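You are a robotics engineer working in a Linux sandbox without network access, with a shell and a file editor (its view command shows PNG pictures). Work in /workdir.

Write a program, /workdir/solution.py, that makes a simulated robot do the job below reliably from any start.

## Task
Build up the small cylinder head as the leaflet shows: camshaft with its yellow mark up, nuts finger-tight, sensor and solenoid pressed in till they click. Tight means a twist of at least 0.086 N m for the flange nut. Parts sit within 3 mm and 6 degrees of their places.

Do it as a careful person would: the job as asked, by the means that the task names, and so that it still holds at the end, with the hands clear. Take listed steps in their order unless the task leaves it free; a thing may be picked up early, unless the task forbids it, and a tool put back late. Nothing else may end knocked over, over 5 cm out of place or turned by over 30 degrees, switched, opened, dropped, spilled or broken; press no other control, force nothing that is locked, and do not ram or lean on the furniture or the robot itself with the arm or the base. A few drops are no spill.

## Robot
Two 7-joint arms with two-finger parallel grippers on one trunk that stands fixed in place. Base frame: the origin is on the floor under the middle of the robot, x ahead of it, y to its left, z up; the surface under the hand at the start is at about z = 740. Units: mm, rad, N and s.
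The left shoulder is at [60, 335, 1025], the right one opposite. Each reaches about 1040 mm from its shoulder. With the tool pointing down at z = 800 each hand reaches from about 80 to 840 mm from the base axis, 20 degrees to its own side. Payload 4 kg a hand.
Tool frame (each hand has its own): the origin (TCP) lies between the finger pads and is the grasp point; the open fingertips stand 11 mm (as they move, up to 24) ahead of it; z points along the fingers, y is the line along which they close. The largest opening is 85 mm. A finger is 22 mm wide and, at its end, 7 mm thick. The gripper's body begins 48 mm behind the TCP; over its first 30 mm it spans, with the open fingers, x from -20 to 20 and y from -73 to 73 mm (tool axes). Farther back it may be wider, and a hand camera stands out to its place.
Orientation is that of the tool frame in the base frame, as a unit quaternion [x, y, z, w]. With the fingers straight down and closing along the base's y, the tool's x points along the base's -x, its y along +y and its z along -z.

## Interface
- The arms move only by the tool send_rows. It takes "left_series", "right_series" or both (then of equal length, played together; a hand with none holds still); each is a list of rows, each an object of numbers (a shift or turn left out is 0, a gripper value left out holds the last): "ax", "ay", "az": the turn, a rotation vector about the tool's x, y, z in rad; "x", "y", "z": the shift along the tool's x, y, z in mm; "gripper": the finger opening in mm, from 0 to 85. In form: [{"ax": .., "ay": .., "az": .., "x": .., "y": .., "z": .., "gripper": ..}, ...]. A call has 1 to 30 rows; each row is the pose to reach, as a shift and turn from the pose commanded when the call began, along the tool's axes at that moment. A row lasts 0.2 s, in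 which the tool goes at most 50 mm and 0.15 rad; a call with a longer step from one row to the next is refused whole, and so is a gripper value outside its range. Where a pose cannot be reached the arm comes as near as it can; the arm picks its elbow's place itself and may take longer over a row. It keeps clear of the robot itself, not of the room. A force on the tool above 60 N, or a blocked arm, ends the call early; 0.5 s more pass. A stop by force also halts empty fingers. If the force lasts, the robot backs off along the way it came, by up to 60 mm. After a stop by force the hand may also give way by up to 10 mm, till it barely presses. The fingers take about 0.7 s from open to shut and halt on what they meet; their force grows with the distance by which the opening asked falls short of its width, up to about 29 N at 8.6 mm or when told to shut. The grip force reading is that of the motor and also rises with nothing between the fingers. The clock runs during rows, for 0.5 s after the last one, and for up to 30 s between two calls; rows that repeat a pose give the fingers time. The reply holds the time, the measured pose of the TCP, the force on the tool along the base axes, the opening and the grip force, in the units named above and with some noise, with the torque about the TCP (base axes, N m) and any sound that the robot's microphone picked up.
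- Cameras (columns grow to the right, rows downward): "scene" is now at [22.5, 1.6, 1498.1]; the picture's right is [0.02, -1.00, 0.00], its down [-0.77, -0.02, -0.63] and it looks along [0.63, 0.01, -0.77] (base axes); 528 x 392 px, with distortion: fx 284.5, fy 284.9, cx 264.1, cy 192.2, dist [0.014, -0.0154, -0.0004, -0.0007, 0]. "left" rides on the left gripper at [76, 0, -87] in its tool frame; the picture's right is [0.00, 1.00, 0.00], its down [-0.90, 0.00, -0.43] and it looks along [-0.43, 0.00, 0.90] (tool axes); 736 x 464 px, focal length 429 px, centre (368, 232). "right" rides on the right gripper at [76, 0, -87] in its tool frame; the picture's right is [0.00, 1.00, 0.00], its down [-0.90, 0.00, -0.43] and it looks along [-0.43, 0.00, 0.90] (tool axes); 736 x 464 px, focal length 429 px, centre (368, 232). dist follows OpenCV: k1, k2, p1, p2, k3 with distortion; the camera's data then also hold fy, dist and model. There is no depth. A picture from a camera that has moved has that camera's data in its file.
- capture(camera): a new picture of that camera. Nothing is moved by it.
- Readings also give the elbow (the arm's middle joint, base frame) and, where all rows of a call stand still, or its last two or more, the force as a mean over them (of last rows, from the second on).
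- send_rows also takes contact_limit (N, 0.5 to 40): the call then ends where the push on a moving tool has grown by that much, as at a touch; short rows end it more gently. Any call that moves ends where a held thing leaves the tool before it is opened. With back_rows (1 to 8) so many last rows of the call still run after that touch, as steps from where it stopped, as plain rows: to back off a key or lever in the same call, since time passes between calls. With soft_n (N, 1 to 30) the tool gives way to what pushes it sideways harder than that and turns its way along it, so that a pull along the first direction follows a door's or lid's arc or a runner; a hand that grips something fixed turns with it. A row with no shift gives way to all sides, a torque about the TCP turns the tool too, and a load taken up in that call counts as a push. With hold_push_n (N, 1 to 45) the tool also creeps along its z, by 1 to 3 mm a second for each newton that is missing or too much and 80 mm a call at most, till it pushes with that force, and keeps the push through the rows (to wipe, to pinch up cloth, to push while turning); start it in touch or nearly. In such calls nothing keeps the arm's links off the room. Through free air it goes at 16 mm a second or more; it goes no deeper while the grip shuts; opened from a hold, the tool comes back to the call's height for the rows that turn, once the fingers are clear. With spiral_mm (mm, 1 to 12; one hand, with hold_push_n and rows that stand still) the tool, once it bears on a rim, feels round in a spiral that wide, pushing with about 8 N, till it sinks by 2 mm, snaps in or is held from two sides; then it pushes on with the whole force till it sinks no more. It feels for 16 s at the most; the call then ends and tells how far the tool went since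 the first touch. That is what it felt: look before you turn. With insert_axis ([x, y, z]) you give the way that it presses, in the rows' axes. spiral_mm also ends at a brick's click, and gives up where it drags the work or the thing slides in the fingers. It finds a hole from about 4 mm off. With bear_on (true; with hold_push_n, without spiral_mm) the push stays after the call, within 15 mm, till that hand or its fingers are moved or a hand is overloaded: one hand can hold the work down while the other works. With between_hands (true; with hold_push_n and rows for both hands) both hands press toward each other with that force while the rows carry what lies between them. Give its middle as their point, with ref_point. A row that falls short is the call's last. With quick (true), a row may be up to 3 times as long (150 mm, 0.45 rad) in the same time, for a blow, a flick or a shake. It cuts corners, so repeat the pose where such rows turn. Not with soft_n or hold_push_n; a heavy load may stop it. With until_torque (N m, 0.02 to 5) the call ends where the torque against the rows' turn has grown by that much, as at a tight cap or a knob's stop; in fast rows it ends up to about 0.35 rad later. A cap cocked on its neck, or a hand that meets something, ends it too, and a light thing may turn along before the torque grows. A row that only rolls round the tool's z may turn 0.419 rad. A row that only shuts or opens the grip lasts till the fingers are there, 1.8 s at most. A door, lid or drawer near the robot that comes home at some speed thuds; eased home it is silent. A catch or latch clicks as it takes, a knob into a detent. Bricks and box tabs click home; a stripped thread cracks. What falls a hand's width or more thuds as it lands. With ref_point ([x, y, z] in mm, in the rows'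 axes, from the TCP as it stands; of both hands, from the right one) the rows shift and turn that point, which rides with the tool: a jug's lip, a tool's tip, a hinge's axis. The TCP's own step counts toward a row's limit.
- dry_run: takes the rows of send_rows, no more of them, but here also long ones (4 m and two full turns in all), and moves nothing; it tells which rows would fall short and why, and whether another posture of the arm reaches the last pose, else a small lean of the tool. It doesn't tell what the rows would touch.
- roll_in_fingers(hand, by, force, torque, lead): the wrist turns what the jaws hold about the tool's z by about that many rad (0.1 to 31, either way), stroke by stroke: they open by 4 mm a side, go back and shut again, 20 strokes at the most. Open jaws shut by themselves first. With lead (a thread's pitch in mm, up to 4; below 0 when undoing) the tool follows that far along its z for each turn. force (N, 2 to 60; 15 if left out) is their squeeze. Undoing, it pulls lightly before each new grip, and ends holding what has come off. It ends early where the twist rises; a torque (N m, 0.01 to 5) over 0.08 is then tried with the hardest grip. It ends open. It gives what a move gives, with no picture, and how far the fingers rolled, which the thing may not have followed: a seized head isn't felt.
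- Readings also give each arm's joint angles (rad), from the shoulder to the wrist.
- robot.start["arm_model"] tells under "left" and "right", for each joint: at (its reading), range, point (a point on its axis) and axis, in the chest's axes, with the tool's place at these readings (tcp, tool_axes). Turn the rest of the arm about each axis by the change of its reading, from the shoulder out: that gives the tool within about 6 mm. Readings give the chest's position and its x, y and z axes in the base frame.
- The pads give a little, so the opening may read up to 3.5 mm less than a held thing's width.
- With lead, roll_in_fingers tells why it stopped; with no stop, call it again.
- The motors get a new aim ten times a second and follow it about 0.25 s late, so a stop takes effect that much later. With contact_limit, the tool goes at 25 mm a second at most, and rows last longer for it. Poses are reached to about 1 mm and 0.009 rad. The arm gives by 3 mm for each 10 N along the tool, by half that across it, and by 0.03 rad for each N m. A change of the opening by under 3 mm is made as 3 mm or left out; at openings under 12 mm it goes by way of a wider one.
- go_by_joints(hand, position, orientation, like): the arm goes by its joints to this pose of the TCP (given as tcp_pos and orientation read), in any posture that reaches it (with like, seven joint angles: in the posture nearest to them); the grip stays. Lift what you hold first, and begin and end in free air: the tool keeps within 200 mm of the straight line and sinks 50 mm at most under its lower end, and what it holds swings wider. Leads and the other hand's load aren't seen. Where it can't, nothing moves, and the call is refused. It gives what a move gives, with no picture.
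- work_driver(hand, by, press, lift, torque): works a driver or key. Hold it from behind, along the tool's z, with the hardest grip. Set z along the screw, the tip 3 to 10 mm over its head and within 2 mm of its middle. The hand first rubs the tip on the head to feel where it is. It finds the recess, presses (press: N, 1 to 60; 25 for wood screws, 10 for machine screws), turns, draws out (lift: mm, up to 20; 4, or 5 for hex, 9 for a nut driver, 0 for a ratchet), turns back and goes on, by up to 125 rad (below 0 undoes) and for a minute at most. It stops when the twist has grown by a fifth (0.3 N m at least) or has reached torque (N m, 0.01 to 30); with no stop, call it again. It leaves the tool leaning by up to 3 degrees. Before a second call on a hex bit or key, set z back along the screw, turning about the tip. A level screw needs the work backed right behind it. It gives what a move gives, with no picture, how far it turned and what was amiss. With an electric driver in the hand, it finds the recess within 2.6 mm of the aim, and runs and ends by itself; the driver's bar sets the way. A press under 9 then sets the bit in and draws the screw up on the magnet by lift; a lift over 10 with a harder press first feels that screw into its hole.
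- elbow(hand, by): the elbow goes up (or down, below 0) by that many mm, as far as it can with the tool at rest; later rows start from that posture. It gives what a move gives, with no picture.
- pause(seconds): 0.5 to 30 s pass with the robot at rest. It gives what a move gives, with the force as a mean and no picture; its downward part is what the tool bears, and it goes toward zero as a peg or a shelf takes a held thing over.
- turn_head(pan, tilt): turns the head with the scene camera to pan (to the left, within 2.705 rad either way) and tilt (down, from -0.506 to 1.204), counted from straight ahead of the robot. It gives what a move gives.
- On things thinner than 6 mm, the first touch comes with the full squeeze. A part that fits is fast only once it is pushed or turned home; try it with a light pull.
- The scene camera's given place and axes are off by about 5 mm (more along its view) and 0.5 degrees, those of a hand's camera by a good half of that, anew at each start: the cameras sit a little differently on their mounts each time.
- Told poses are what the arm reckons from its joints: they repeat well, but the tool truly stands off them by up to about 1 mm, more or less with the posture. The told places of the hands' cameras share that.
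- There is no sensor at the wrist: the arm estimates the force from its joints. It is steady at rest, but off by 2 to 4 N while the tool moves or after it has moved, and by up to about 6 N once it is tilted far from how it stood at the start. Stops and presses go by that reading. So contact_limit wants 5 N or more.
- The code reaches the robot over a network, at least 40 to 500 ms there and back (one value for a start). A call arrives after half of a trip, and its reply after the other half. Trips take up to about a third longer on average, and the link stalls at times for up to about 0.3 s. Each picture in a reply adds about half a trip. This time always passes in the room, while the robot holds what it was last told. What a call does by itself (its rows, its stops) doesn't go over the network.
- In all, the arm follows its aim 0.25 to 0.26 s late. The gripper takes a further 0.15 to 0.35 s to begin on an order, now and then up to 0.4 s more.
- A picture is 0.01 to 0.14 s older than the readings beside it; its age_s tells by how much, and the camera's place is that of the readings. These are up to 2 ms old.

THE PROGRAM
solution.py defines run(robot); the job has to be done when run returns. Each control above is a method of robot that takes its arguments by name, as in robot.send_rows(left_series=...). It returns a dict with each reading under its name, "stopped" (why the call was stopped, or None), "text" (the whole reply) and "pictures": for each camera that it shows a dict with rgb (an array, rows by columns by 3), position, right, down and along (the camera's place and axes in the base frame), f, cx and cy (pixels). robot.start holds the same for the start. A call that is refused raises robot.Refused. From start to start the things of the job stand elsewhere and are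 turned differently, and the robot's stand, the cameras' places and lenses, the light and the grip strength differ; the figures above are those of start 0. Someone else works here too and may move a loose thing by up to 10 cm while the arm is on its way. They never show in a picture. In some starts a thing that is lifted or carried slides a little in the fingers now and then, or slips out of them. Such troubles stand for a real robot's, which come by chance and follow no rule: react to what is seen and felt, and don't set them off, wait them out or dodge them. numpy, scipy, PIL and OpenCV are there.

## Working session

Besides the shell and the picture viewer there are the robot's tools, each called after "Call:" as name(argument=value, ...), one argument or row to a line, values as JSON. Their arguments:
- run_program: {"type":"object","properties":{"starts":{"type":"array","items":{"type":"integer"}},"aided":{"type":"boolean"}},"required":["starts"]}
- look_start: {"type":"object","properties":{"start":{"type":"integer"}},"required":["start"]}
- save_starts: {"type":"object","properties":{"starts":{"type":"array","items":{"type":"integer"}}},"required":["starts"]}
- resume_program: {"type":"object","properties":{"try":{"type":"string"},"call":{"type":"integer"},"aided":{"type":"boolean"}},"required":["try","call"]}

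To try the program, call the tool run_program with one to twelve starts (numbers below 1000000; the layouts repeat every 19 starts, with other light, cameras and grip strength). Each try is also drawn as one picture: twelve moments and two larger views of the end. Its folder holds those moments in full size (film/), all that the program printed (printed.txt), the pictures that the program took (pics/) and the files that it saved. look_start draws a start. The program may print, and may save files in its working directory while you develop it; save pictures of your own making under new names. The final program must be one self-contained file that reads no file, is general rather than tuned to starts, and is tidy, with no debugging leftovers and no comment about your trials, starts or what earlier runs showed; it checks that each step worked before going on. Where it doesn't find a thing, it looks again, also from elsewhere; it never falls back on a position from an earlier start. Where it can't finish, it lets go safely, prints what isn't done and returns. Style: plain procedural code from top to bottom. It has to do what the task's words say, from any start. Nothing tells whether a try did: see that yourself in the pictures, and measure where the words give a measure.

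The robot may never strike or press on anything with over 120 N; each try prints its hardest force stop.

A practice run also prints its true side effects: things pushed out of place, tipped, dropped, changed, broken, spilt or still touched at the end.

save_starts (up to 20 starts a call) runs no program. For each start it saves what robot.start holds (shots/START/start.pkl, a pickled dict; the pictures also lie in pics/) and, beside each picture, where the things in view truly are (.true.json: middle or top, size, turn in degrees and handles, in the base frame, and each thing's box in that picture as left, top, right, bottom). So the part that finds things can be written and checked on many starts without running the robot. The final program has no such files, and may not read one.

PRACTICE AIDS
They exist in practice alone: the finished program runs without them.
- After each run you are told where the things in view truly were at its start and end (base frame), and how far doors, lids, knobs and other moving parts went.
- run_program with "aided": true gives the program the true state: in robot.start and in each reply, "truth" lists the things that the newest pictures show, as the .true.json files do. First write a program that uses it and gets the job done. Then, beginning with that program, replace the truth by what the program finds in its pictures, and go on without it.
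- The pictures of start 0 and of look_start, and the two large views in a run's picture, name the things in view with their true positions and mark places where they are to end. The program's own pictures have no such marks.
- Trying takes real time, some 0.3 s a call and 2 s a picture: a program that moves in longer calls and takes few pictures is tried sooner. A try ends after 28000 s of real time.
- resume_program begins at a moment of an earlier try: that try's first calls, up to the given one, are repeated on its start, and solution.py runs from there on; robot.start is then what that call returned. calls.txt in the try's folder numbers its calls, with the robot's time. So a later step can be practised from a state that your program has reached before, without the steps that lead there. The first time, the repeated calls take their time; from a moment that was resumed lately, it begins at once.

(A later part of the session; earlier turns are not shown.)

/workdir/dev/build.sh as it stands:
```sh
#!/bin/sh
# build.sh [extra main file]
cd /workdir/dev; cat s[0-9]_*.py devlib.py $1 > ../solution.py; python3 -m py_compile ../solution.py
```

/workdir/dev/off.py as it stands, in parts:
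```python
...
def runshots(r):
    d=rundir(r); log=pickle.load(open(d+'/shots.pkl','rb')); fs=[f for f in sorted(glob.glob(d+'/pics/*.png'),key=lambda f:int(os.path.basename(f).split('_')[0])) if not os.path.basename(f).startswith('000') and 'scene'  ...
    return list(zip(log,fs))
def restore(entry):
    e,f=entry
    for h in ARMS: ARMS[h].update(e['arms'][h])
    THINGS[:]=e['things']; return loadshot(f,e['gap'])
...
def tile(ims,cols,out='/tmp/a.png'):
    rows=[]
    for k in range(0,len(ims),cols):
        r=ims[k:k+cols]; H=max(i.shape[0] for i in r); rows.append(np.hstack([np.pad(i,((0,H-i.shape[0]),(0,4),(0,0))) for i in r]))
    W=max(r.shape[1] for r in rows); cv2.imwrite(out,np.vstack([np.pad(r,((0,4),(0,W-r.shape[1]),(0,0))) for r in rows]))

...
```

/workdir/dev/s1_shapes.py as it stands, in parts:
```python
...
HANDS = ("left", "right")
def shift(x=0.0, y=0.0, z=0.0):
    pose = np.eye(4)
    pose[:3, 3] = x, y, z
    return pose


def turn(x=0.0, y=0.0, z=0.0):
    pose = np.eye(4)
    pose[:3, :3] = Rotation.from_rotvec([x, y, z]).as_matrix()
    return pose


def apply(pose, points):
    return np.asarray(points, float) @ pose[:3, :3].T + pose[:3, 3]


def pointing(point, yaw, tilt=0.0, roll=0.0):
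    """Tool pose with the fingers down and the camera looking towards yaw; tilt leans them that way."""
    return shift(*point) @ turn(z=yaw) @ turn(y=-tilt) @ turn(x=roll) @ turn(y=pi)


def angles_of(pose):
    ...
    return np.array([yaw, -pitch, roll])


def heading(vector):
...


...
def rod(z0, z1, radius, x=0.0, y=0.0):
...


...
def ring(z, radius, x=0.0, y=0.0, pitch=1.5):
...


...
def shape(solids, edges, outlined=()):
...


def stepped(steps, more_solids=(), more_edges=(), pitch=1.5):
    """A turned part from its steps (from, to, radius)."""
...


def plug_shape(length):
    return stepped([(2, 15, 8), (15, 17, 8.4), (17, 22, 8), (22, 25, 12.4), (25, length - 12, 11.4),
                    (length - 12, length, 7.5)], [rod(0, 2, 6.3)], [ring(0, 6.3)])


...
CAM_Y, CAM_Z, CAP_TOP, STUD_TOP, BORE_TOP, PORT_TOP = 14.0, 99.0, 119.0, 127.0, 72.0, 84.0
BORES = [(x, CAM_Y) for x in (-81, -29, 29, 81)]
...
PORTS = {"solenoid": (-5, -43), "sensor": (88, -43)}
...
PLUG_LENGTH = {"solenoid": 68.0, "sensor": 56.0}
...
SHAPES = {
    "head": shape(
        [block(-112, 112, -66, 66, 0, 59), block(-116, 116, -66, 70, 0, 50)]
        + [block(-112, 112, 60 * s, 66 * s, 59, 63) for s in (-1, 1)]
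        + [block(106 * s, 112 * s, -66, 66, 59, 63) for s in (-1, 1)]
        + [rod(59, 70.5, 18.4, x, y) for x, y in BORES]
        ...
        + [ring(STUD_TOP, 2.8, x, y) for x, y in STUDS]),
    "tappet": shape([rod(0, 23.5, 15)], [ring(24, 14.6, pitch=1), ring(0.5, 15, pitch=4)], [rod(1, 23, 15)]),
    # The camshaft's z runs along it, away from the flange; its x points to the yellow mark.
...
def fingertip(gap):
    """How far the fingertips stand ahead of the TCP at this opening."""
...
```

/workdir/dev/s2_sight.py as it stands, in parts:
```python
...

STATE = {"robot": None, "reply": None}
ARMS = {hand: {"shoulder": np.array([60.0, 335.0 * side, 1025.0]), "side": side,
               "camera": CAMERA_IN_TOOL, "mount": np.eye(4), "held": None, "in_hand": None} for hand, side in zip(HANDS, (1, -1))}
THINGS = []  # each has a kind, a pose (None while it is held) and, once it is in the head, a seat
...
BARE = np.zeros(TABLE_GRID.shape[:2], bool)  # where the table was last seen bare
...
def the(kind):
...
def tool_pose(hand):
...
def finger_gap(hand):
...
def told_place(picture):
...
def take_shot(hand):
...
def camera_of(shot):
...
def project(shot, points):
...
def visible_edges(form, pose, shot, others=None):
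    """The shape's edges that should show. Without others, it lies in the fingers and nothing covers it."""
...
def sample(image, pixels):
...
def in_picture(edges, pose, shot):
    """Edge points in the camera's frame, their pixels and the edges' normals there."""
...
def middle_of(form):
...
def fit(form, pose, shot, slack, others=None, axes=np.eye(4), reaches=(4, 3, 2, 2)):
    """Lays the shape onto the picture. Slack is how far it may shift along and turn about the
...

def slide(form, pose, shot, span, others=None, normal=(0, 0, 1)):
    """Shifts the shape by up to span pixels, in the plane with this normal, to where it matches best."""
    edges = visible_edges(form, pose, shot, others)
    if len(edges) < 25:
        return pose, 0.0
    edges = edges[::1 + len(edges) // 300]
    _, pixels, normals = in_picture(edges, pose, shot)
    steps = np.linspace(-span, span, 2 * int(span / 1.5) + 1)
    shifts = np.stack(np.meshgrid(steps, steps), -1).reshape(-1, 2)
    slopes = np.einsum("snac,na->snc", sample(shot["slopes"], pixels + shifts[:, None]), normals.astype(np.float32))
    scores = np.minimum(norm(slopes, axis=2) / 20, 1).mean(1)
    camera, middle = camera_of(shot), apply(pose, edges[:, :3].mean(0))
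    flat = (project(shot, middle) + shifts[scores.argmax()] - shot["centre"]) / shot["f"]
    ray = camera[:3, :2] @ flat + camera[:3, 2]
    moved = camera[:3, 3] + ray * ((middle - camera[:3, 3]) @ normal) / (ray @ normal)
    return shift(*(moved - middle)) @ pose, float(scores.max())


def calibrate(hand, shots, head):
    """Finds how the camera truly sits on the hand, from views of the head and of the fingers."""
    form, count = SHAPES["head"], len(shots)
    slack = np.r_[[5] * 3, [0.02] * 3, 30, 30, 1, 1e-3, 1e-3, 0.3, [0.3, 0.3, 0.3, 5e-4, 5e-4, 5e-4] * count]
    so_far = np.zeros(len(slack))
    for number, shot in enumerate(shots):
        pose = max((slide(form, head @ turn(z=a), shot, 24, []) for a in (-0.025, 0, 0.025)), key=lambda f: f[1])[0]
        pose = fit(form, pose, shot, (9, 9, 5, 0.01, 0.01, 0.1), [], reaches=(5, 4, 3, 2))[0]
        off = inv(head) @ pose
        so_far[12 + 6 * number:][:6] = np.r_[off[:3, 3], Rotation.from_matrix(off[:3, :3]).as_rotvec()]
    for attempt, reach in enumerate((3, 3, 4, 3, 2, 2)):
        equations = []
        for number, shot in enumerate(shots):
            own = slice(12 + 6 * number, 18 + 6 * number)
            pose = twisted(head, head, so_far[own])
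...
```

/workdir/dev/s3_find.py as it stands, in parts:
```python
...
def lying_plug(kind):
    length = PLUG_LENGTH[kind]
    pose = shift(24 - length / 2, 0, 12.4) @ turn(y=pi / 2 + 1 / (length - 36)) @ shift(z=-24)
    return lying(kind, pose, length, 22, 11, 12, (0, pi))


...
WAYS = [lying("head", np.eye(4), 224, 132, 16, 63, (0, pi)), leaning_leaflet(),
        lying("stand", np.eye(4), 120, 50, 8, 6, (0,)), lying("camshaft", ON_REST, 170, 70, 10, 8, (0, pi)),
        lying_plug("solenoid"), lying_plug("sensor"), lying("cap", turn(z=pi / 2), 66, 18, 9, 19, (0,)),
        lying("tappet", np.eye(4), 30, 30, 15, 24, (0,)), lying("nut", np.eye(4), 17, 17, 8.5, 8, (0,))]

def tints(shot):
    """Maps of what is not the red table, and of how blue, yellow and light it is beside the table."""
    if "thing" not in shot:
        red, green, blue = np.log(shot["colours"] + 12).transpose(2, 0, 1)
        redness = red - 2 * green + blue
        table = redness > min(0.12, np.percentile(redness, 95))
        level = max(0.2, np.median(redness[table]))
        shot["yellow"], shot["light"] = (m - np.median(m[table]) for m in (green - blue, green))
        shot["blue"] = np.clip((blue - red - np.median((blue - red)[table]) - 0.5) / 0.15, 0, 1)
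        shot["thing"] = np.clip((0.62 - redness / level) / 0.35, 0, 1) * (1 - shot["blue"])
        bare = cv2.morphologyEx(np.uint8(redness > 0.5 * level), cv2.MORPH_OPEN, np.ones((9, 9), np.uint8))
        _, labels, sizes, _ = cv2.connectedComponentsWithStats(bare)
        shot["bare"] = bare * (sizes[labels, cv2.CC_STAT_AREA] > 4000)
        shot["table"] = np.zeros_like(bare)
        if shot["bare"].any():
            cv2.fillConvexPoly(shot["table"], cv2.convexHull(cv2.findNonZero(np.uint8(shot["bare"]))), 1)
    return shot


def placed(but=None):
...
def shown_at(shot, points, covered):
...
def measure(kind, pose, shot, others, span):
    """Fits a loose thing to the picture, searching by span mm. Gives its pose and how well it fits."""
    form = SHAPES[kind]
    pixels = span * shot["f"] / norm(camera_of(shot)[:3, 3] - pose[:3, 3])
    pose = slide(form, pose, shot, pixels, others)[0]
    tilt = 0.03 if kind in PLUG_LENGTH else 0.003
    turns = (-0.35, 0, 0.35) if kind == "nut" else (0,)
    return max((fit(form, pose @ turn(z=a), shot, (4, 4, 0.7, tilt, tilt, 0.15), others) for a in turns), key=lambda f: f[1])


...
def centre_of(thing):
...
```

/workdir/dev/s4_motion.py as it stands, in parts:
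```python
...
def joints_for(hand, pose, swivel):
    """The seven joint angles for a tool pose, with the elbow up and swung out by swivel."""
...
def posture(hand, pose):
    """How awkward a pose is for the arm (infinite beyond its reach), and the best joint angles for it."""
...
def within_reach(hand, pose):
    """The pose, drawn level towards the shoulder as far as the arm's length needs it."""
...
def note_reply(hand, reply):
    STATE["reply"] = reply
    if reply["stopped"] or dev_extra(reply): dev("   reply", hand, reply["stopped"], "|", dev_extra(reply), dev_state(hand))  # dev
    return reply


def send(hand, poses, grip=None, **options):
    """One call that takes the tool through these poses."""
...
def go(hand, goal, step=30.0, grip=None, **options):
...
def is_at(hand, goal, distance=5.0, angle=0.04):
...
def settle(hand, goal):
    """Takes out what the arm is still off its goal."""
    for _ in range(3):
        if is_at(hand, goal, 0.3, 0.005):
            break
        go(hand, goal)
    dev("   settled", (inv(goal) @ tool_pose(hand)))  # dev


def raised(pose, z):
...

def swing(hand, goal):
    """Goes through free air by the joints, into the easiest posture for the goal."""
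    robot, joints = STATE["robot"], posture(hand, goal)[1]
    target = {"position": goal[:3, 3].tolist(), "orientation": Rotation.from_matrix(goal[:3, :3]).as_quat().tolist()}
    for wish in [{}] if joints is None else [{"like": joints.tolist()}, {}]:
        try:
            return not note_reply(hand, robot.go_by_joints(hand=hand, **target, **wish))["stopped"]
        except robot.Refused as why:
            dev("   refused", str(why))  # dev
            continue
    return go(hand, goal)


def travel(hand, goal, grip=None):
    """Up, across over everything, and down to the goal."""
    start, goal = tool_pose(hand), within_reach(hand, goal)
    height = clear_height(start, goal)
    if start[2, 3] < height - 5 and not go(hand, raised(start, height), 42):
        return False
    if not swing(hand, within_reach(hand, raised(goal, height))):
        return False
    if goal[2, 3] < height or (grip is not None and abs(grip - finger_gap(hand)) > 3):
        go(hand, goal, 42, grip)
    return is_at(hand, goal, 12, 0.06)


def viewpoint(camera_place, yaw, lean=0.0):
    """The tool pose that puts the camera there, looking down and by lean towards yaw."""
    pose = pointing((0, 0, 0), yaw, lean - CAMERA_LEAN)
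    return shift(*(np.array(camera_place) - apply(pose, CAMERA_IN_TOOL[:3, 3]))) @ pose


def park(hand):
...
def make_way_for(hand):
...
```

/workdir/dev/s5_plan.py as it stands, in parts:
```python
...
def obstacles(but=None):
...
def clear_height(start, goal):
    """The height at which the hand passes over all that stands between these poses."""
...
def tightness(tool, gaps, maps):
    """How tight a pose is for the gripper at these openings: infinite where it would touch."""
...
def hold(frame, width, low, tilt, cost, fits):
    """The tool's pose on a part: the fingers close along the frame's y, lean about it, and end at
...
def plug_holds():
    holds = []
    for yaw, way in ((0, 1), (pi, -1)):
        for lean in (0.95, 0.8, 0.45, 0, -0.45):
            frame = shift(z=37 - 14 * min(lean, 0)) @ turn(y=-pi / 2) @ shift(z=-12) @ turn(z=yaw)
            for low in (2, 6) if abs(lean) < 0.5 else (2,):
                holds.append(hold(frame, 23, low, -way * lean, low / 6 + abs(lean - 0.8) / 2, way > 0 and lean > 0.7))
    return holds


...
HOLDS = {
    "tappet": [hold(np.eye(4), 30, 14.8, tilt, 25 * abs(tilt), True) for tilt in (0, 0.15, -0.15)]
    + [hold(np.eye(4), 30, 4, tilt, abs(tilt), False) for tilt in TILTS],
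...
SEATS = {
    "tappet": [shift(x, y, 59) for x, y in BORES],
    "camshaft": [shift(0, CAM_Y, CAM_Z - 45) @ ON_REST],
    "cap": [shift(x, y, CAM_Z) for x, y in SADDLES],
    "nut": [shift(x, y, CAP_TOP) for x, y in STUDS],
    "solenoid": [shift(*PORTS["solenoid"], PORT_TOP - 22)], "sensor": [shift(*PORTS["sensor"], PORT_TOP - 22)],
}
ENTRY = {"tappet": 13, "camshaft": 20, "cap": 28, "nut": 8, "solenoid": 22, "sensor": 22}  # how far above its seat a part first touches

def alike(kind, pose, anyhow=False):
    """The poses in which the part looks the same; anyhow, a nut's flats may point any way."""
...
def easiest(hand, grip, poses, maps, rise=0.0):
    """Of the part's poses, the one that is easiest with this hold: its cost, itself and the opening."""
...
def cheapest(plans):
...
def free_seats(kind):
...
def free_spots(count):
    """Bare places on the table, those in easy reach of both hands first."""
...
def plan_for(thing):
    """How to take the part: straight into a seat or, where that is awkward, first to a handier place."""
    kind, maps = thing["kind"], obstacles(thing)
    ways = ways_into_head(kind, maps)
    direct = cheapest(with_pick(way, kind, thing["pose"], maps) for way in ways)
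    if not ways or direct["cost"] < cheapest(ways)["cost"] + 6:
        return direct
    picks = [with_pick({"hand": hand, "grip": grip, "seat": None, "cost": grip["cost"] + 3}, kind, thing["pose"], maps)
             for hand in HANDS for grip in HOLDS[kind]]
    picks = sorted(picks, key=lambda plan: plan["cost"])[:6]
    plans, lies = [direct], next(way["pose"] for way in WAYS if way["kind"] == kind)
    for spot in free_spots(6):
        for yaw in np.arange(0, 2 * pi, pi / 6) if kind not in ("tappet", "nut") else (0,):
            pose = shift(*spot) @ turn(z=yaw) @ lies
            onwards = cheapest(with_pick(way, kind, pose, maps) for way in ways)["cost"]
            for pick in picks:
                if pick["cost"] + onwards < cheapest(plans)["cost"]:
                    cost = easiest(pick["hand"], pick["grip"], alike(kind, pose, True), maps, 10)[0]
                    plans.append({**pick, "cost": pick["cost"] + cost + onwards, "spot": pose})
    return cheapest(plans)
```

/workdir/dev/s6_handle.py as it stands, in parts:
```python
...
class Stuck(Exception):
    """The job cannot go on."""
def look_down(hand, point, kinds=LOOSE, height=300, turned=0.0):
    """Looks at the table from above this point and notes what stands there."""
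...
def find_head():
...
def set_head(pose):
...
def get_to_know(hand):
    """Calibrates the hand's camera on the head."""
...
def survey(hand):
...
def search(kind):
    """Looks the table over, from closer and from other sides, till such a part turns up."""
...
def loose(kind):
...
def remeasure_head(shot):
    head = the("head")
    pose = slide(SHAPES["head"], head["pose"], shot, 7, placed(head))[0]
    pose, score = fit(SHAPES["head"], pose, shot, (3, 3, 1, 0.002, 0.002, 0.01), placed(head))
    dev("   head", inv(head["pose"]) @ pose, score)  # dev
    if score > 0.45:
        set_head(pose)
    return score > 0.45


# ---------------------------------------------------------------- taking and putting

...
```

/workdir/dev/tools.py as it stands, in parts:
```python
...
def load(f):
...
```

View /tmp/a.png

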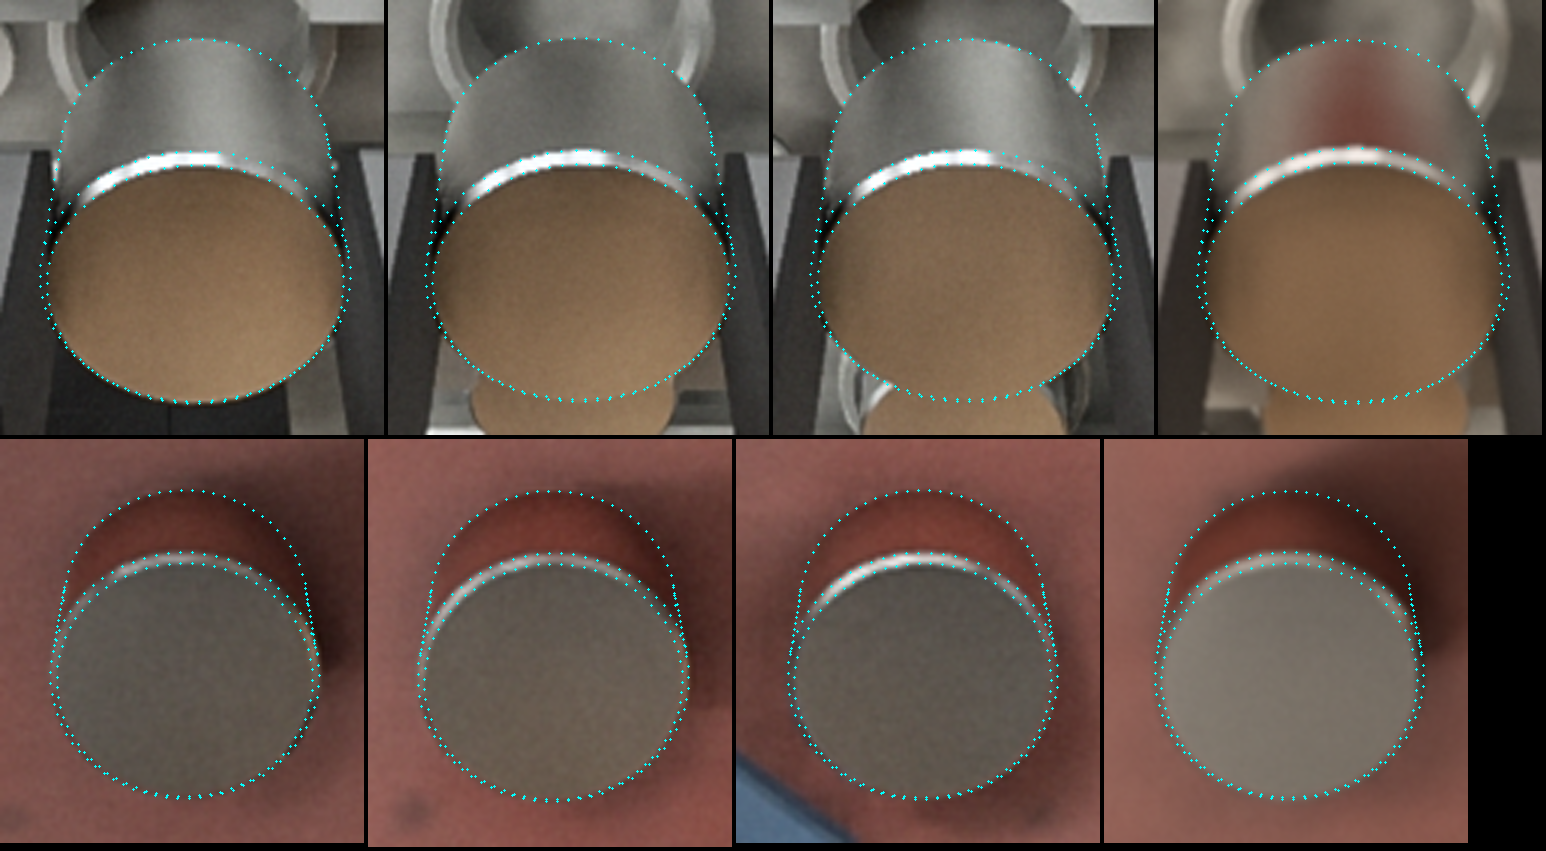

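```bash
cd /workdir/dev; python3 - <<'E'
import re
def sub(f,a,b):
    s=open(f).read(); assert s.count(a)==1,(f,a,s.count(a)); open(f,'w').write(s.replace(a,b))
sub('s1_shapes.py','''    return stepped([(2, 15, 8), (15, 17, 8.4), (17, 22, 8), (22, 25, 12.4), (25, length - 12, 11.4),
                    (length - 12, length, 7.5)], [rod(0, 2, 6.3)], [ring(0, 6.3)])''',
'''    return stepped([(1.15, 15.45, 8.26), (15.45, 17.55, 8.44), (17.55, 23, 8.26), (23, 26, 12.42),
                    (26, length - 12, 11.35), (length - 11, length, 7.35)],
                   [rod(0, 2, 6.9), rod(26, length - 11, 10.4)], [ring(0, 6.9), ring(length - 11, 10.4, pitch=3)])''')
sub('s1_shapes.py','''    "tappet": shape([rod(0, 23.5, 15)], [ring(24, 14.6, pitch=1), ring(0.5, 15, pitch=4)], [rod(1, 23, 15)]),''',
'''    "tappet": stepped([(0.9, 22.9, 15)], [rod(0, 24, 14.2)], [ring(24, 14.2, pitch=1)], pitch=2),''')
sub('s3_find.py','''pose = shift(24 - length / 2, 0, 12.4) @ turn(y=pi / 2 + 1 / (length - 36)) @ shift(z=-24)''',
'''pose = shift(26 - length / 2, 0, 12.42) @ turn(y=pi / 2 + 1.1 / (length - 38)) @ shift(z=-26)''')
sub('s5_plan.py','shift(x, y, 59) for x, y in BORES','shift(x, y, 58) for x, y in BORES')
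sub('s5_plan.py','''[shift(*PORTS["solenoid"], PORT_TOP - 22)], "sensor": [shift(*PORTS["sensor"], PORT_TOP - 22)],''','''[shift(*PORTS["solenoid"], PORT_TOP - 23)], "sensor": [shift(*PORTS["sensor"], PORT_TOP - 23)],''')
sub('s5_plan.py','''ENTRY = {"tappet": 13, "camshaft": 20, "cap": 28, "nut": 8, "solenoid": 22, "sensor": 22}  # how far above its seat a part first touches''',
'''# How far above its seat a part first touches the head, and how far it may stay above it when it is set in.
ENTRY = {"tappet": 14, "camshaft": 20, "cap": 28, "nut": 8, "solenoid": 23, "sensor": 23}
PROUD = {"tappet": 3.5, "camshaft": 2.5, "cap": 2.5, "nut": 10.5, "solenoid": 10, "sensor": 10}''')
sub('s5_plan.py','frame = shift(z=37 - 14 * min(lean, 0))','frame = shift(z=38 - 14 * min(lean, 0))')
sub('s5_plan.py','hold(np.eye(4), 30, 14.8, tilt','hold(np.eye(4), 30, 15.5, tilt')
s=open('s4_motion.py').read()
a=s.index('def swing'); b=s.index('def viewpoint')
s=s[:a]+'''def swing(hand, goal):
    """Goes through free air by the joints, into the easiest posture for the goal or for a pose above it."""
    robot = STATE["robot"]
    for like_planned in (True, False):
        for rise in (0, 110, 200):
            pose = within_reach(hand, shift(z=rise) @ goal)
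            joints = posture(hand, pose)[1]
            wish = {"like": joints.tolist()} if like_planned and joints is not None else {}
            try:
                reply = robot.go_by_joints(hand=hand, position=pose[:3, 3].tolist(),
                                           orientation=Rotation.from_matrix(pose[:3, :3]).as_quat().tolist(), **wish)
            except robot.Refused as why:
                dev("   refused", like_planned, rise, str(why))  # dev
                continue
            return not note_reply(hand, reply)["stopped"]
    return go(hand, goal)


def travel(hand, goal, grip=None):
    """Up, across over everything, and down to the goal."""
    start, goal = tool_pose(hand), within_reach(hand, goal)
    height = clear_height(start, goal)
    if start[2, 3] < height - 5 and not go(hand, raised(start, height), 42):
        return False
    if not swing(hand, within_reach(hand, raised(goal, height))):
        return False
    if not is_at(hand, goal) or (grip is not None and abs(grip - finger_gap(hand)) > 3):
        go(hand, goal, 42, grip)
    return is_at(hand, goal, 12, 0.06)


'''+s[b:]
s=s.replace('''    for _ in range(3):
        if is_at(hand, goal, 0.3, 0.005):''','''    for _ in range(2):
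        if is_at(hand, goal, 0.4, 0.006):''')
open('s4_motion.py','w').write(s)
E
cat > devlib.py <<'E'
import pickle as _pk, copy as _cp, traceback as _tb
_N=[0]; _LOG=[]; _OUT=[]
def _f(a):
    if isinstance(a,np.ndarray) and a.shape==(4,4): return '<%s %s>'%(_f(a[:3,3]),_f(np.degrees(Rotation.from_matrix(a[:3,:3]).as_euler('ZYX'))))
    if isinstance(a,(np.ndarray,list,tuple)) and len(a) and not isinstance(a[0],str): return '['+' '.join(_f(v) for v in a)+']'
    if isinstance(a,(float,np.floating)): return ('%.2f'%a).rstrip('0').rstrip('.')
    return str(a)
def dev(*a):
    t='%6.1f '%(STATE['reply']['time'] if STATE['reply'] else 0)+' '.join(_f(v) for v in a)
    if STATE['robot'] is None: print(t)
    else: open('log.txt','a').write(t+'\n')
def dev_shot(hand,reply={}):
    _N[0]+=1
    _LOG.append(dict(n=_N[0],hand=hand,gap=finger_gap(hand),**_cp.deepcopy(dict(arms=ARMS,things=THINGS)),time=STATE['reply']['time'],truth=reply.get('truth'),bare=np.packbits(BARE)))
    dev('      shot',_N[0]-1,hand)
    _pk.dump(_LOG,open('shots.pkl','wb'))
_STD=('time','left_','right_','chest','head pan','left joints allow','right joints allow','stopped')
def dev_extra(r): return ' | '.join(l for l in r['text'].split('\n') if not l.startswith(_STD))
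def dev_state(h):
    r=STATE['reply']; return 'p=%s F=%s T=%s gap=%s gf=%s j7=%s'%(_f(r[h+'_tcp_pos']),_f(r[h+'_force']),_f(r[h+'_wrist_torque']),r[h+'_finger_gap'],r[h+'_grip_force'],r[h+'_joint angles'][6] if h+'_joint angles' in r else list(r))
E
python3 - <<'E'
import pickle
d=pickle.load(open('/workdir/shots/0/start.pkl','rb')); print(list(d))
import sys; sys.path.insert(0,'/workdir/dev')
from off import *
S=runshots(9); print(S[16][0]['truth'])
for h in HANDS:
    p=pointing((500,0,900),1.0 if h=='left' else -1.0); print(h,joints_for(h,p,.3)[6],joints_for(h,p@turn(z=.2),.3)[6])
E
```

```text
['stopped', 'text', 'time', 'left_tcp_pos', 'left_orientation', 'left_force', 'left_wrist_torque', 'left_finger_gap', 'left_grip_force', 'left_joint angles', 'left_elbow', 'right_tcp_pos', 'right_orientation', 'right_force', 'right_wrist_torque', 'right_finger_gap', 'right_grip_force', 'right_joint angles', 'right_elbow', 'chest position', 'chest axes', 'head pan, tilt', 'pictures', 'arm_model']
[{'name': 'small cylinder head', 'centre': [488.0, -51.0, 804.0], 'size': [224.0, 132.0, 127.0], 'yaw': -1.0, 'tilt': 0, 'foot_top_z': [740.0, 867.0]}, {'name': 'bucket tappet', 'centre': [425.0, 173.0, 752.0], 'size': [30.0, 30.0, 24.0], 'yaw': -100.0, 'tilt': 0, 'foot_top_z': [740.0, 764.0]}, {'name': 'bucket tappet', 'centre': [466.0, -364.0, 752.0], 'size': [30.0, 30.0, 24.0], 'yaw': 19.0, 'tilt': 0, 'foot_top_z': [740.0, 764.0]}, {'name': 'bucket tappet', 'centre': [680.0, -287.0, 752.0], 'size': [30.0, 30.0, 24.0], 'yaw': -155.0, 'tilt': 0, 'foot_top_z': [740.0, 764.0]}, {'name': 'bucket tappet', 'centre': [408.0, -36.0, 829.0], 'size': [30.0, 30.0, 24.0], 'yaw': 68.0, 'tilt': 1, 'foot_top_z': [817.0, 842.0]}, {'name': 'short camshaft', 'centre': [562.0, 348.0, 785.0], 'size': [230.0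, 45.0, 42.0], 'yaw': -103.0, 'tilt': 0, 'foot_top_z': [764.0, 806.0], 'handles': [[559.0, 333.0, 785.0]]}, {'name': 'camshaft bearing cap', 'centre': [348.0, 342.0, 750.0], 'size': [18.0, 66.0, 20.0], 'yaw': 19.0, 'tilt': 0, 'foot_top_z': [740.0, 760.0]}, {'name': 'camshaft bearing cap', 'centre': [479.0, 107.0, 750.0], 'size': [18.0, 66.0, 20.0], 'yaw': -54.0, 'tilt': 0, 'foot_top_z': [740.0, 760.0]}, {'name': 'flange nut', 'centre': [547.0, -487.0, 746.0], 'size': [17.0, 15.0, 12.0], 'yaw': 31.0, 'tilt': 0, 'foot_top_z': [740.0, 752.0]}, {'name': 'flange nut', 'centre': [534.0, -317.0, 746.0], 'size': [17.0, 15.0, 12.0], 'yaw': -147.0, 'tilt': 0, 'foot_top_z': [740.0, 752.0]}, {'name': 'cam sensor', 'centre': [683.0, -150.0, 752.0], 'size': [25.0, 25.0, 56.0], 'yaw': 59.0, 'tilt': 93, 'foot_top_z': [735.0, 770.0]}, {'name': 'oil solenoid', 'centre': [483.0, -251.0, 752.0], 'size': [25.0, 25.0, 68.0], 'yaw': 141.0, 'tilt': 92, 'foot_top_z': [737.0, 768.0]}, {'name': 'sensor stand', 'centre': [621.0, -248.0, 755.0], 'size': [120.0, 50.0, 31.0], 'yaw': -85.0, 'tilt': 0, 'foot_top_z': [740.0, 771.0]}, {'name': 'camshaft rest', 'centre': [559.0, 333.0, 763.0], 'size': [170.0, 70.0, 46.0], 'yaw': -103.0, 'tilt': 0, 'foot_top_z': [740.0, 786.0]}, {'name': 'leaflet', 'centre': [861.0, -25.0, 849.0], 'size': [420.0, 254.0, 218.0], 'yaw': -85.0, 'tilt': 0, 'foot_top_z': [740.0, 958.0]}]
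left 1.2620841604539967 1.4620841604539967
right 1.2620841604539967 1.0620841604539966
```

```bash
cd /workdir/dev; python3 - <<'E'
s=open('s2_sight.py').read()
a=s.index('def slide'); b=s.index('def calibrate')
s=s[:a]+'''def best_match(form, pose, moves, shot, others=None):
    """Tries these moves on the shape; gives the pose whose edges the picture shows best, and how well."""
    edges = visible_edges(form, pose, shot, others)
    if len(edges) < 25:
        return pose, 0.0
    edges, poses = edges[::1 + len(edges) // 250], moves @ pose
    normals = in_picture(edges, pose, shot)[2].astype(np.float32)
    pixels = project(shot, edges[:, :3] @ poses[:, :3, :3].transpose(0, 2, 1) + poses[:, None, :3, 3])
    slopes = np.einsum("snac,na->snc", sample(shot["slopes"], pixels), normals)
    scores = np.minimum(norm(slopes, axis=2) / 20, 1).mean(1)
    return poses[scores.argmax()], float(scores.max())


def shifts(xs, ys, zs):
    """All the shifts by these amounts."""
    amounts = np.stack(np.meshgrid(xs, ys, zs), -1).reshape(-1, 3)
    moves = np.tile(np.eye(4), (len(amounts), 1, 1))
    moves[:, :3, 3] = amounts
    return moves


def slide(form, pose, shot, span, others):
    """Shifts the shape over the table, by up to span mm, to where it matches best."""
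    pixel = norm(camera_of(shot)[:3, 3] - apply(pose, middle_of(form))) / shot["f"]
    steps = np.linspace(-span, span, 2 * int(span / pixel / 1.5) + 1)
    return best_match(form, pose, shifts(steps, steps, 0), shot, others)


'''+s[b:]
s=s.replace('slide(form, head @ turn(z=a), shot, 24, [])','slide(form, head @ turn(z=a), shot, 17, [])')
open('s2_sight.py','w').write(s)
s=open('s3_find.py').read()
s=s.replace('''    pixels = span * shot["f"] / norm(camera_of(shot)[:3, 3] - pose[:3, 3])
    pose = slide(form, pose, shot, pixels, others)[0]
''','''    pose = slide(form, pose, shot, span, others)[0]
''')
open('s3_find.py','w').write(s)
s=open('s6_handle.py').read()
a=s.index('# ---------------------------------------------------------------- taking and putting')
head=s[:a].replace('head["pose"], shot, 7, placed(head))','head["pose"], shot, 3, placed(head))')
open('s6_look.py','w').write(head)
E
rm s6_handle.py
cat > s7_handle.py <<'E'
# ---------------------------------------------------------------- taking and putting

def set_fingers(hand, gap):
    send(hand, [tool_pose(hand)], gap)


def feel_to(hand, goal, limit=7.0, pace=2.0):
    """Goes slowly to the goal and stops at a touch; gives the way that is left."""
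    start = tool_pose(hand)
    count = int(np.clip(norm(goal[:3, 3] - start[:3, 3]) / pace, 2, 30))
    send(hand, [shift(*(start[:3, 3] - goal[:3, 3]) * (1 - k / count)) @ goal for k in range(1, count + 1)], contact_limit=limit)
    dev("   felt", inv(goal) @ tool_pose(hand), dev_state(hand))  # dev
    return norm(goal[:3, 3] - tool_pose(hand)[:3, 3])


def push_down(hand, force, rows=10, **options):
    """Presses straight down with this force, however the tool leans."""
    tool = tool_pose(hand)
    reply = send(hand, [tool] * rows, hold_push_n=force, insert_axis=(-tool[2, :3]).tolist(), **options)
    dev("   pushed", force, tool_pose(hand)[:3, 3] - tool[:3, 3], dev_state(hand))  # dev
    return reply


def holds_it(hand, width):
    return width - 4.5 < finger_gap(hand) < width + 3.0


def held_pose(hand):
    return tool_pose(hand) @ ARMS[hand]["in_hand"]


def remeasure_held(shot):
    """Finds how the part truly lies in the fingers, also after it has slid in them."""
    arm, tool = ARMS[shot["hand"]], shot["tool"]
    form, believed = SHAPES[arm["held"]["kind"]], tool @ arm["in_hand"]
    pads = tool @ shift(z=fingertip(arm["width"]) - 8)
    nudges = shifts(np.linspace(-2, 2, 9), 0, 0)
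    slides = np.vstack([shifts(np.linspace(-9, 9, 37), 0, np.linspace(-3, 9, 9)) @ turn(y=a) for a in np.linspace(-0.3, 0.3, 11)])
    fits = [fit(form, best_match(form, believed, pads @ moves @ inv(pads), shot)[0], shot, (2, 0.4, 1, 0.01, 0.05, 0.02), axes=tool)
            for moves in (nudges, slides)]
    pose, score = fits[int(fits[1][1] > fits[0][1] + 0.08)]
    dev("   held", *[v for p, s in fits for v in (inv(pads) @ p @ inv(believed) @ pads, s)])  # dev
    if score > 0.2:
        arm["in_hand"] = inv(tool) @ pose
    return score > 0.2


def take(thing, plan):
    """Picks the part up; tells whether the hand now holds it."""
    hand, grip = plan["hand"], plan["grip"]
    make_way_for(hand)
    if not travel(hand, plan["pick"] @ grip["tool"] @ shift(z=-75), plan["opening"]):
        return False
    pose, score = measure(thing["kind"], plan["pick"], take_shot(hand), placed(thing), 5)
    dev("   hover", pose[:3, 3] - plan["pick"][:3, 3], inv(plan["pick"]) @ pose, score)  # dev
    if score < 0.25:
        return False
    thing["pose"], tool = pose, pose @ grip["tool"]
    go(hand, tool @ shift(z=-28))
    settle(hand, tool @ shift(z=-28))
    if feel_to(hand, tool, pace=3.5) < 3:
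        settle(hand, tool)
        set_fingers(hand, 0)
        dev("   shut", dev_state(hand))  # dev
        if holds_it(hand, grip["width"]):
            in_hand = inv(tool_pose(hand)) @ pose
            in_hand[1, 3] -= apply(in_hand, middle_of(SHAPES[thing["kind"]]))[1]
            ARMS[hand].update(held=thing, in_hand=in_hand, as_taken=in_hand, width=grip["width"])
            thing["pose"] = None
            go(hand, shift(z=45) @ tool_pose(hand), 15)
            if still_held(hand):
                remeasure_held(take_shot(hand))
            return still_held(hand)
        set_fingers(hand, plan["opening"])
    go(hand, tool @ shift(z=-75))
    return False


def still_held(hand):
    """Whether the part is still in the fingers; one that is gone has to be found anew."""
    arm = ARMS[hand]
    if arm["held"] and not holds_it(hand, arm["width"]):
        dev("LOST", arm["held"]["kind"], dev_state(hand))  # dev
        THINGS[:] = [thing for thing in THINGS if thing is not arm["held"]]
        arm["held"], STATE["dropped at"] = None, held_pose(hand)[:3, 3]
    return arm["held"] is not None


def let_go(hand, opening):
    """Opens the fingers and draws them off the part."""
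    arm = ARMS[hand]
    arm["held"]["pose"], arm["held"] = held_pose(hand), None
    set_fingers(hand, opening)
    go(hand, tool_pose(hand) @ shift(z=-60), 15)


def bring_over(hand, pose, rise, in_hand):
    """Carries the part to above its goal; gives the goal as it is easiest to reach, and the opening."""
    arm = ARMS[hand]
    grip = {"tool": inv(in_hand), "width": arm["width"]}
    cost, goal, opening = easiest(hand, grip, alike(arm["held"]["kind"], pose, True), obstacles(), rise)
    dev("   bring over", cost, opening)  # dev
    if cost == np.inf:
        return None, None
    arrived = travel(hand, shift(z=rise + 25) @ goal @ grip["tool"])
    return (goal, opening) if still_held(hand) and arrived else (None, None)


def put_down(hand, spot):
    """Lays the held part on the table; tells whether it lies there."""
    arm = ARMS[hand]
    for in_hand in (arm["in_hand"], arm["as_taken"]):
        goal, opening = bring_over(hand, spot, 15, in_hand) if still_held(hand) else (None, None)
        if goal is not None:
            tool = goal @ inv(in_hand)
            go(hand, shift(z=14) @ tool)
            feel_to(hand, shift(z=-3) @ tool, 5, 1.2)
            if still_held(hand):
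                let_go(hand, opening)
                return True
    return False


def lay_aside(hand):
    """Frees the hand by laying its part on some bare place."""
    for spot in free_spots(4):
        for yaw in (0, pi / 2, pi, -pi / 2):
            if still_held(hand):
                put_down(hand, shift(*spot) @ turn(z=yaw) @ usual_way(ARMS[hand]["held"]["kind"]))
    if still_held(hand):
        raise Stuck("there is no place to lay a %s down" % ARMS[hand]["held"]["kind"])


# ---------------------------------------------------------------- fitting the parts

def line_up(hand, seat, rise):
    """Measures the held part and the head; gives the tool's pose with the part in the seat."""
    shot = take_shot(hand)
    if not (remeasure_held(shot) & remeasure_head(shot)):
        return None
    tool = the("head")["pose"] @ seat @ inv(ARMS[hand]["in_hand"])
    go(hand, shift(z=rise) @ tool, 15)
    settle(hand, shift(z=rise) @ tool)
    return tool if still_held(hand) else None


def proud_of(hand, tool):
    return tool_pose(hand)[2, 3] - tool[2, 3]


def set_in(hand, seat):
    """Lowers the held part into its seat; gives the opening to let go with, or None where it won't go in."""
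    kind = ARMS[hand]["held"]["kind"]
    goal, opening = bring_over(hand, the("head")["pose"] @ seat, ENTRY[kind], ARMS[hand]["in_hand"])
    if goal is None:
        return None
    seat = inv(the("head")["pose"]) @ goal
    if line_up(hand, seat, ENTRY[kind] + 5) is None:
        return None
    for _ in range(3):
        tool = line_up(hand, seat, ENTRY[kind] + 5)
        if tool is None:
            return None
        feel_to(hand, shift(z=-2) @ tool, 7, 1.3)
        dev("   proud", kind, proud_of(hand, tool))  # dev
        if proud_of(hand, tool) > PROUD[kind] and still_held(hand):
            push_down(hand, 10, spiral_mm=3.5)
            dev("   SPIRAL proud", kind, proud_of(hand, tool))  # dev
        if not still_held(hand):
            return None
        take_shot(hand)  # dev
        if proud_of(hand, tool) < PROUD[kind]:
            return opening
        go(hand, shift(z=ENTRY[kind] + 12 - proud_of(hand, tool)) @ tool_pose(hand), 6)
    return None


def start_thread(hand, stud):
    """Gives the held nut its first turn on the stud, under a light push."""
    room = 2.85 - ARMS[hand]["side"] * STATE["reply"][hand + "_joint angles"][6]
    tool = tool_pose(hand)
    axis = shift(*held_pose(hand)[:3, 3])
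    send(hand, [axis @ turn(z=-a) @ inv(axis) @ tool for a in np.arange(0, min(room, 3.0), 0.12)], hold_push_n=5)
    dev("   first turn", min(room, 3.0), tool_pose(hand)[:3, 3] - tool[:3, 3], dev_state(hand))  # dev
    before = np.array(STATE["reply"][hand + "_force"])  # dev
    feel_to(hand, shift(z=4) @ tool_pose(hand), 5, 0.7)  # dev
    dev("   pull", np.array(STATE["reply"][hand + "_force"]) - before, held_pose(hand)[2, 3] - stud[2, 3])  # dev
    return min(room, 3.0)


def run_down(hand, stud, turned):
    """Turns the nut down till it is tight; tells whether it is, after the turns that its thread takes."""
    for _ in range(5):
        left = max(0.0, THREAD - turned * PITCH / (2 * pi))
        go(hand, pointing(stud[:3, 3] + [0, 0, left + 3.5 + fingertip(13)], angles_of(tool_pose(hand))[0]), 3)
        reply = note_reply(hand, STATE["robot"].roll_in_fingers(hand=hand, by=31, lead=PITCH, torque=NUT_TORQUE))
        turned += float(reply["fingers rolled"])
        dev("   rolled", turned, tool_pose(hand)[:3, 3] - stud[:3, 3])  # dev
        if reply["stopped"]:
            return "twist" in reply["stopped"] and turned * PITCH / (2 * pi) > THREAD - 1.5
    return False


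def tighten(hand, seat):
    stud = the("head")["pose"] @ seat
    turned = start_thread(hand, stud)
    set_fingers(hand, 21)
    tight = run_down(hand, stud, turned)
    dev("   TIGHT" if tight else "   NOT TIGHT")  # dev
    return tight


def press_home(hand, thing):
    """Presses the plug in with shut fingertips; tells whether it clicked."""
    top = thing["pose"] @ shift(z=PLUG_LENGTH[thing["kind"]])
    maps = obstacles(thing)
    options = [(h, pointing(top[:3, 3], yaw) @ shift(z=-fingertip(0))) for h in HANDS for yaw in np.arange(0, 2 * pi, pi / 6)]
    hand, tool = min(options, key=lambda o: posture(o[0], shift(z=20) @ o[1])[0] + tightness(o[1], (0,), maps) + (o[0] != hand))
    make_way_for(hand)
    if not travel(hand, shift(z=50) @ tool, 0):
        return False
    take_shot(hand)  # dev
    go(hand, shift(z=20) @ tool)
    settle(hand, shift(z=20) @ tool)
    feel_to(hand, shift(z=-2) @ tool, 6, 1.3)
    clicked = any("snap" in push_down(hand, force)["text"] for force in (20, 35, 45))
    dev("   CLICK" if clicked else "   NO CLICK", proud_of(hand, tool))  # dev
    go(hand, shift(z=70) @ tool, 15)
    return clicked


def mark_roll(shot, pose):
    """By how much the yellow mark stands turned about the camshaft, or None where it doesn't show."""
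    rim = ring(-124, 21, pitch=0.5)[:, :3]
    points = apply(pose, rim)
    facing = ((camera_of(shot)[:3, 3] - points) * (points - apply(pose, [0, 0, -124]))).sum(1) > 0
    pixels, shown = shown_at(shot, points, shot["covered"])
    yellow = facing & shown & (sample(tints(shot)["yellow"], pixels) > 0.35)
    return heading(rim[yellow].mean(0)) if yellow.sum() > 6 else None


def inspect(hand, thing):
    shot = take_shot(hand)
    remeasure_head(shot)
    form, others = SHAPES[thing["kind"]], placed(thing)
    turns = np.arange(0, pi / 3, 0.13) if thing["kind"] == "nut" else (0,)
    pose = max((best_match(form, thing["pose"] @ turn(z=a), shifts(0, 0, np.arange(-2, 14, 0.5)), shot, others) for a in turns), key=lambda f: f[1])[0]
    pose, score = fit(form, pose, shot, (0.4, 0.4, 2, 0.02, 0.02, 0.05), others)
    dev("   inspect", thing["kind"], pose[:3, 3] - thing["pose"][:3, 3], inv(thing["pose"]) @ pose, score)  # dev
    if thing["kind"] == "camshaft":
        shot = look_down(hand, apply(thing["pose"], [0, 0, -110]), (), 290)
        dev("   mark", np.degrees(mark_roll(shot, thing["pose"]) or 9))  # dev


def install(hand, seat):
    """Fits the held part; tells whether that worked."""
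    thing = ARMS[hand]["held"]
    opening = set_in(hand, seat)
    if opening is None:
        return False
    if thing["kind"] == "nut":
        tighten(hand, seat)
    let_go(hand, opening)
    thing["seat"] = seat
    set_head(the("head")["pose"])
    if thing["kind"] in PLUG_LENGTH:
        inspect(hand, thing)  # dev
        press_home(hand, thing)
    inspect(hand, thing)
    return True


E
cat > s8_main.py <<'E'
# ---------------------------------------------------------------- the job

STEPS = (("tappet",), ("camshaft",), ("cap",), ("nut",), ("solenoid", "sensor"))


def fit_one(kinds):
    """One try at bringing a part of these kinds a step nearer to its seat."""
    if STATE["dropped at"] is not None:
        place, STATE["dropped at"] = STATE["dropped at"], None
        look_down("left" if place[1] > 0 else "right", place, height=380)
    if not any(loose(kind) for kind in kinds):
        search(kinds[0])
    plan = cheapest({**plan_for(thing), "thing": thing} for kind in kinds for thing in loose(kind))
    if plan["cost"] == np.inf:
        raise Stuck("no way to take a %s" % kinds[0])
    place, kind = centre_of(plan["thing"]), plan["thing"]["kind"]
    look_down(plan["hand"], place)
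    near = [thing for thing in loose(kind) if norm(centre_of(thing) - place) < 15]
    if not near:
        return
    plan = plan_for(near[0])
    dev("PLAN", kind, plan["cost"], plan.get("hand"), "seat" if plan.get("seat") is not None else plan.get("spot"))  # dev
    if plan["cost"] < np.inf and take(near[0], plan):
        if plan["seat"] is None:
            put_down(plan["hand"], plan["spot"])
        else:
            install(plan["hand"], plan["seat"])
        lay_aside(plan["hand"])


def run(robot):
    STATE.update(robot=robot, reply=robot.start)
    for hand in HANDS:
        ARMS[hand]["camera"] = inv(tool_pose(hand)) @ told_place(robot.start["pictures"][hand])
    try:
        find_head()
        for hand in HANDS:
            get_to_know(hand)
            survey(hand)
        for step in STEPS:
            for _ in range(8 + 2 * sum(len(SEATS[kind]) for kind in step)):
                if any(free_seats(kind) for kind in step):
                    fit_one([kind for kind in step if free_seats(kind)])
            if any(free_seats(kind) for kind in step):
                raise Stuck("too many tries")
    except Stuck as why:
        print("Not done:", why)
        dev("STUCK", why)  # dev
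    look_down("left", the("head")["pose"][:3, 3], height=330)  # dev
    for hand in HANDS:
        park(hand)
E
python3 - <<'E'
def sub(f,a,b):
    s=open(f).read(); assert s.count(a)==1,(f,a,s.count(a)); open(f,'w').write(s.replace(a,b))
sub('s2_sight.py','STATE = {"robot": None, "reply": None}','STATE = {"robot": None, "reply": None, "dropped at": None}')
sub('s5_plan.py','''plans, lies = [direct], next(way["pose"] for way in WAYS if way["kind"] == kind)''','''plans, lies = [direct], usual_way(kind)''')
sub('s3_find.py','''def tints(shot):''','''def usual_way(kind):
    return next(way["pose"] for way in WAYS if way["kind"] == kind)


def tints(shot):''')
sub('s5_plan.py','''PROUD = {''','''THREAD, PITCH, NUT_TORQUE = 7.5, 1.25, 0.2
PROUD = {''')
sub('s4_motion.py','''if reply["stopped"] or dev_extra(reply): dev("   reply", hand, reply["stopped"], "|",''','''if reply["stopped"] or dev_extra(reply): dev("   reply", hand, str(reply["stopped"]).split("; the commanded")[0], "|",''')
sub('s7_handle.py','''float(reply["fingers rolled"])''','''float(reply["text"].split("fingers rolled:")[1].split()[0])''')
E
./build.sh; cat > /tmp/t7.py <<'E'
import sys; sys.path.insert(0,'/workdir/dev')
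from off import *
S=runshots(9)
for k,(e,f) in enumerate(S):
    if e['arms'][e['hand']]['held'] and k in(15,16,21,34,40,46,52,58,66,67,97,98,107,108):
        s=restore(S[k]); print(k,ARMS[s['hand']]['held']['kind'],end=''); t=time.time(); remeasure_held(s)
print(time.time()-t)
s=restore(S[45+1]); print(mark_roll(s,the('camshaft')['pose'])); s=restore(S[112]); print(mark_roll(s,the('camshaft')['pose']))
s=restore(S[38]); print(mark_roll(s,the('camshaft')['pose']))
p=the('camshaft')['pose']; print(np.round(sample(tints(s)['yellow'],project(s,apply(p,ring(-124,21,pitch=2)[:,:3]))),2))
E
python3 /tmp/t7.py
```

```text
15 tappet   0.0    held <[-1.03 -0.03 0.02] [-0 -0.02 0.02]> 0.69 <[-1.03 -0.03 0.02] [-0 -0.02 0.02]> 0.69
16 tappet   0.0    held <[0.57 -0.02 -0.59] [-0 -1.87 -0.06]> 0.64 <[-1.67 -0.05 2.46] [-0 -4.81 -0.02]> 0.45
21 tappet   0.0    held <[-0.94 -0.05 0.15] [-0 0.24 0.09]> 0.55 <[-0.94 -0.05 0.15] [-0 0.24 0.09]> 0.55
34 tappet   0.0    held <[-0.76 -0.02 -0.06] [0 0.23 0.02]> 0.39 <[-5.65 -0.05 4.51] [-0.06 -18.49 -0.06]> 0.28
40 camshaft   0.0    held <[0.23 0 -0.13] [0.03 0.12 0]> 0.39 <[0.23 0 -0.13] [0.03 0.12 0]> 0.39
46 cap   0.0    held <[-0.02 0.05 0.74] [0.06 1.07 0.06]> 0.45 <[-0.22 0.02 1.03] [0 -2.88 -0.02]> 0.39
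52 cap   0.0    held <[0.2 0.06 0.83] [-0.08 1.15 0.09]> 0.46 <[-0.13 0.04 1.23] [-0.2 -2.67 0.02]> 0.38
58 nut   0.0    held <[0.3 -0.01 -0.12] [-0.03 -0.32 -0.01]> 0.62 <[2.5 -0.03 -2.97] [-0.03 1.37 0]> 0.64
67 nut   0.0    held <[0.04 -0.04 -0.3] [-0.01 -0.3 -0]> 0.28 <[6.8 -0.1 9.03] [0.02 13.98 -0]> 0.22
97 solenoid   0.0    held <[0.82 -0.06 0.6] [0.11 -0.06 -0.03]> 0.54 <[0.82 -0.06 0.6] [0.11 -0.06 -0.03]> 0.54
98 solenoid   0.0    held <[1.17 0.09 -0.85] [0.29 -2.39 -0.08]> 0.58 <[1.54 0.08 -1.31] [0.26 -3.39 -0.06]> 0.57
107 sensor   0.0    held <[-0.06 -0.08 1.08] [0.35 -1.55 -0.1]> 0.54 <[-0.25 -0.07 1.34] [0.35 -1.43 -0.1]> 0.55
108 sensor   0.0    held <[0.97 -0.02 -0.16] [-0.02 -4.35 0]> 0.54 <[1.01 -0.02 -0.19] [-0.01 -4.64 0]> 0.54
0.22112011909484863
0.006109561569659266
0.01805478078482958
None
[ 0.27  0.29  0.26 -0.04 -0.03 -0.01 -0.01  0.    0.02  0.03  0.04  0.04
  0.03 -0.02 -0.01 -0.03 -0.02 -0.01  0.    0.06  0.05  0.04  0.05  0.04
  0.03  0.12  0.04  0.1   0.1   0.09  0.07  0.03  0.   -0.01 -0.01 -0.01
  0.    0.04  0.05  0.07  0.07  0.07  0.07  0.09  0.08  0.04 -0.02 -0.03
 -0.02 -0.02 -0.02 -0.02 -0.01  0.   -0.01 -0.01 -0.03 -0.04 -0.04 -0.05
 -0.05 -0.05 -0.02  0.25  0.26]
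```

```bash
cd /workdir/dev; python3 - <<'E'
def sub(f,a,b):
    s=open(f).read(); assert s.count(a)==1,(f,a,s.count(a)); open(f,'w').write(s.replace(a,b))
sub('s7_handle.py','''    yellow = facing & shown & (sample(tints(shot)["yellow"], pixels) > 0.35)
    return heading(rim[yellow].mean(0)) if yellow.sum() > 6 else None
''','''    rim, yellow = rim[facing & shown], sample(tints(shot)["yellow"], pixels[facing & shown])
    if len(rim) < 50 or np.sort(yellow)[-8] < np.median(yellow) + 0.12:
        return None
    return heading(rim[yellow > (np.sort(yellow)[-8] + np.median(yellow)) / 2].mean(0))
''')
E
./build.sh; python3 /tmp/t7.py | tail -9 | head -3
```

```text
0.018054780784829586
0.02999999999999991
0.01805478078482958
```

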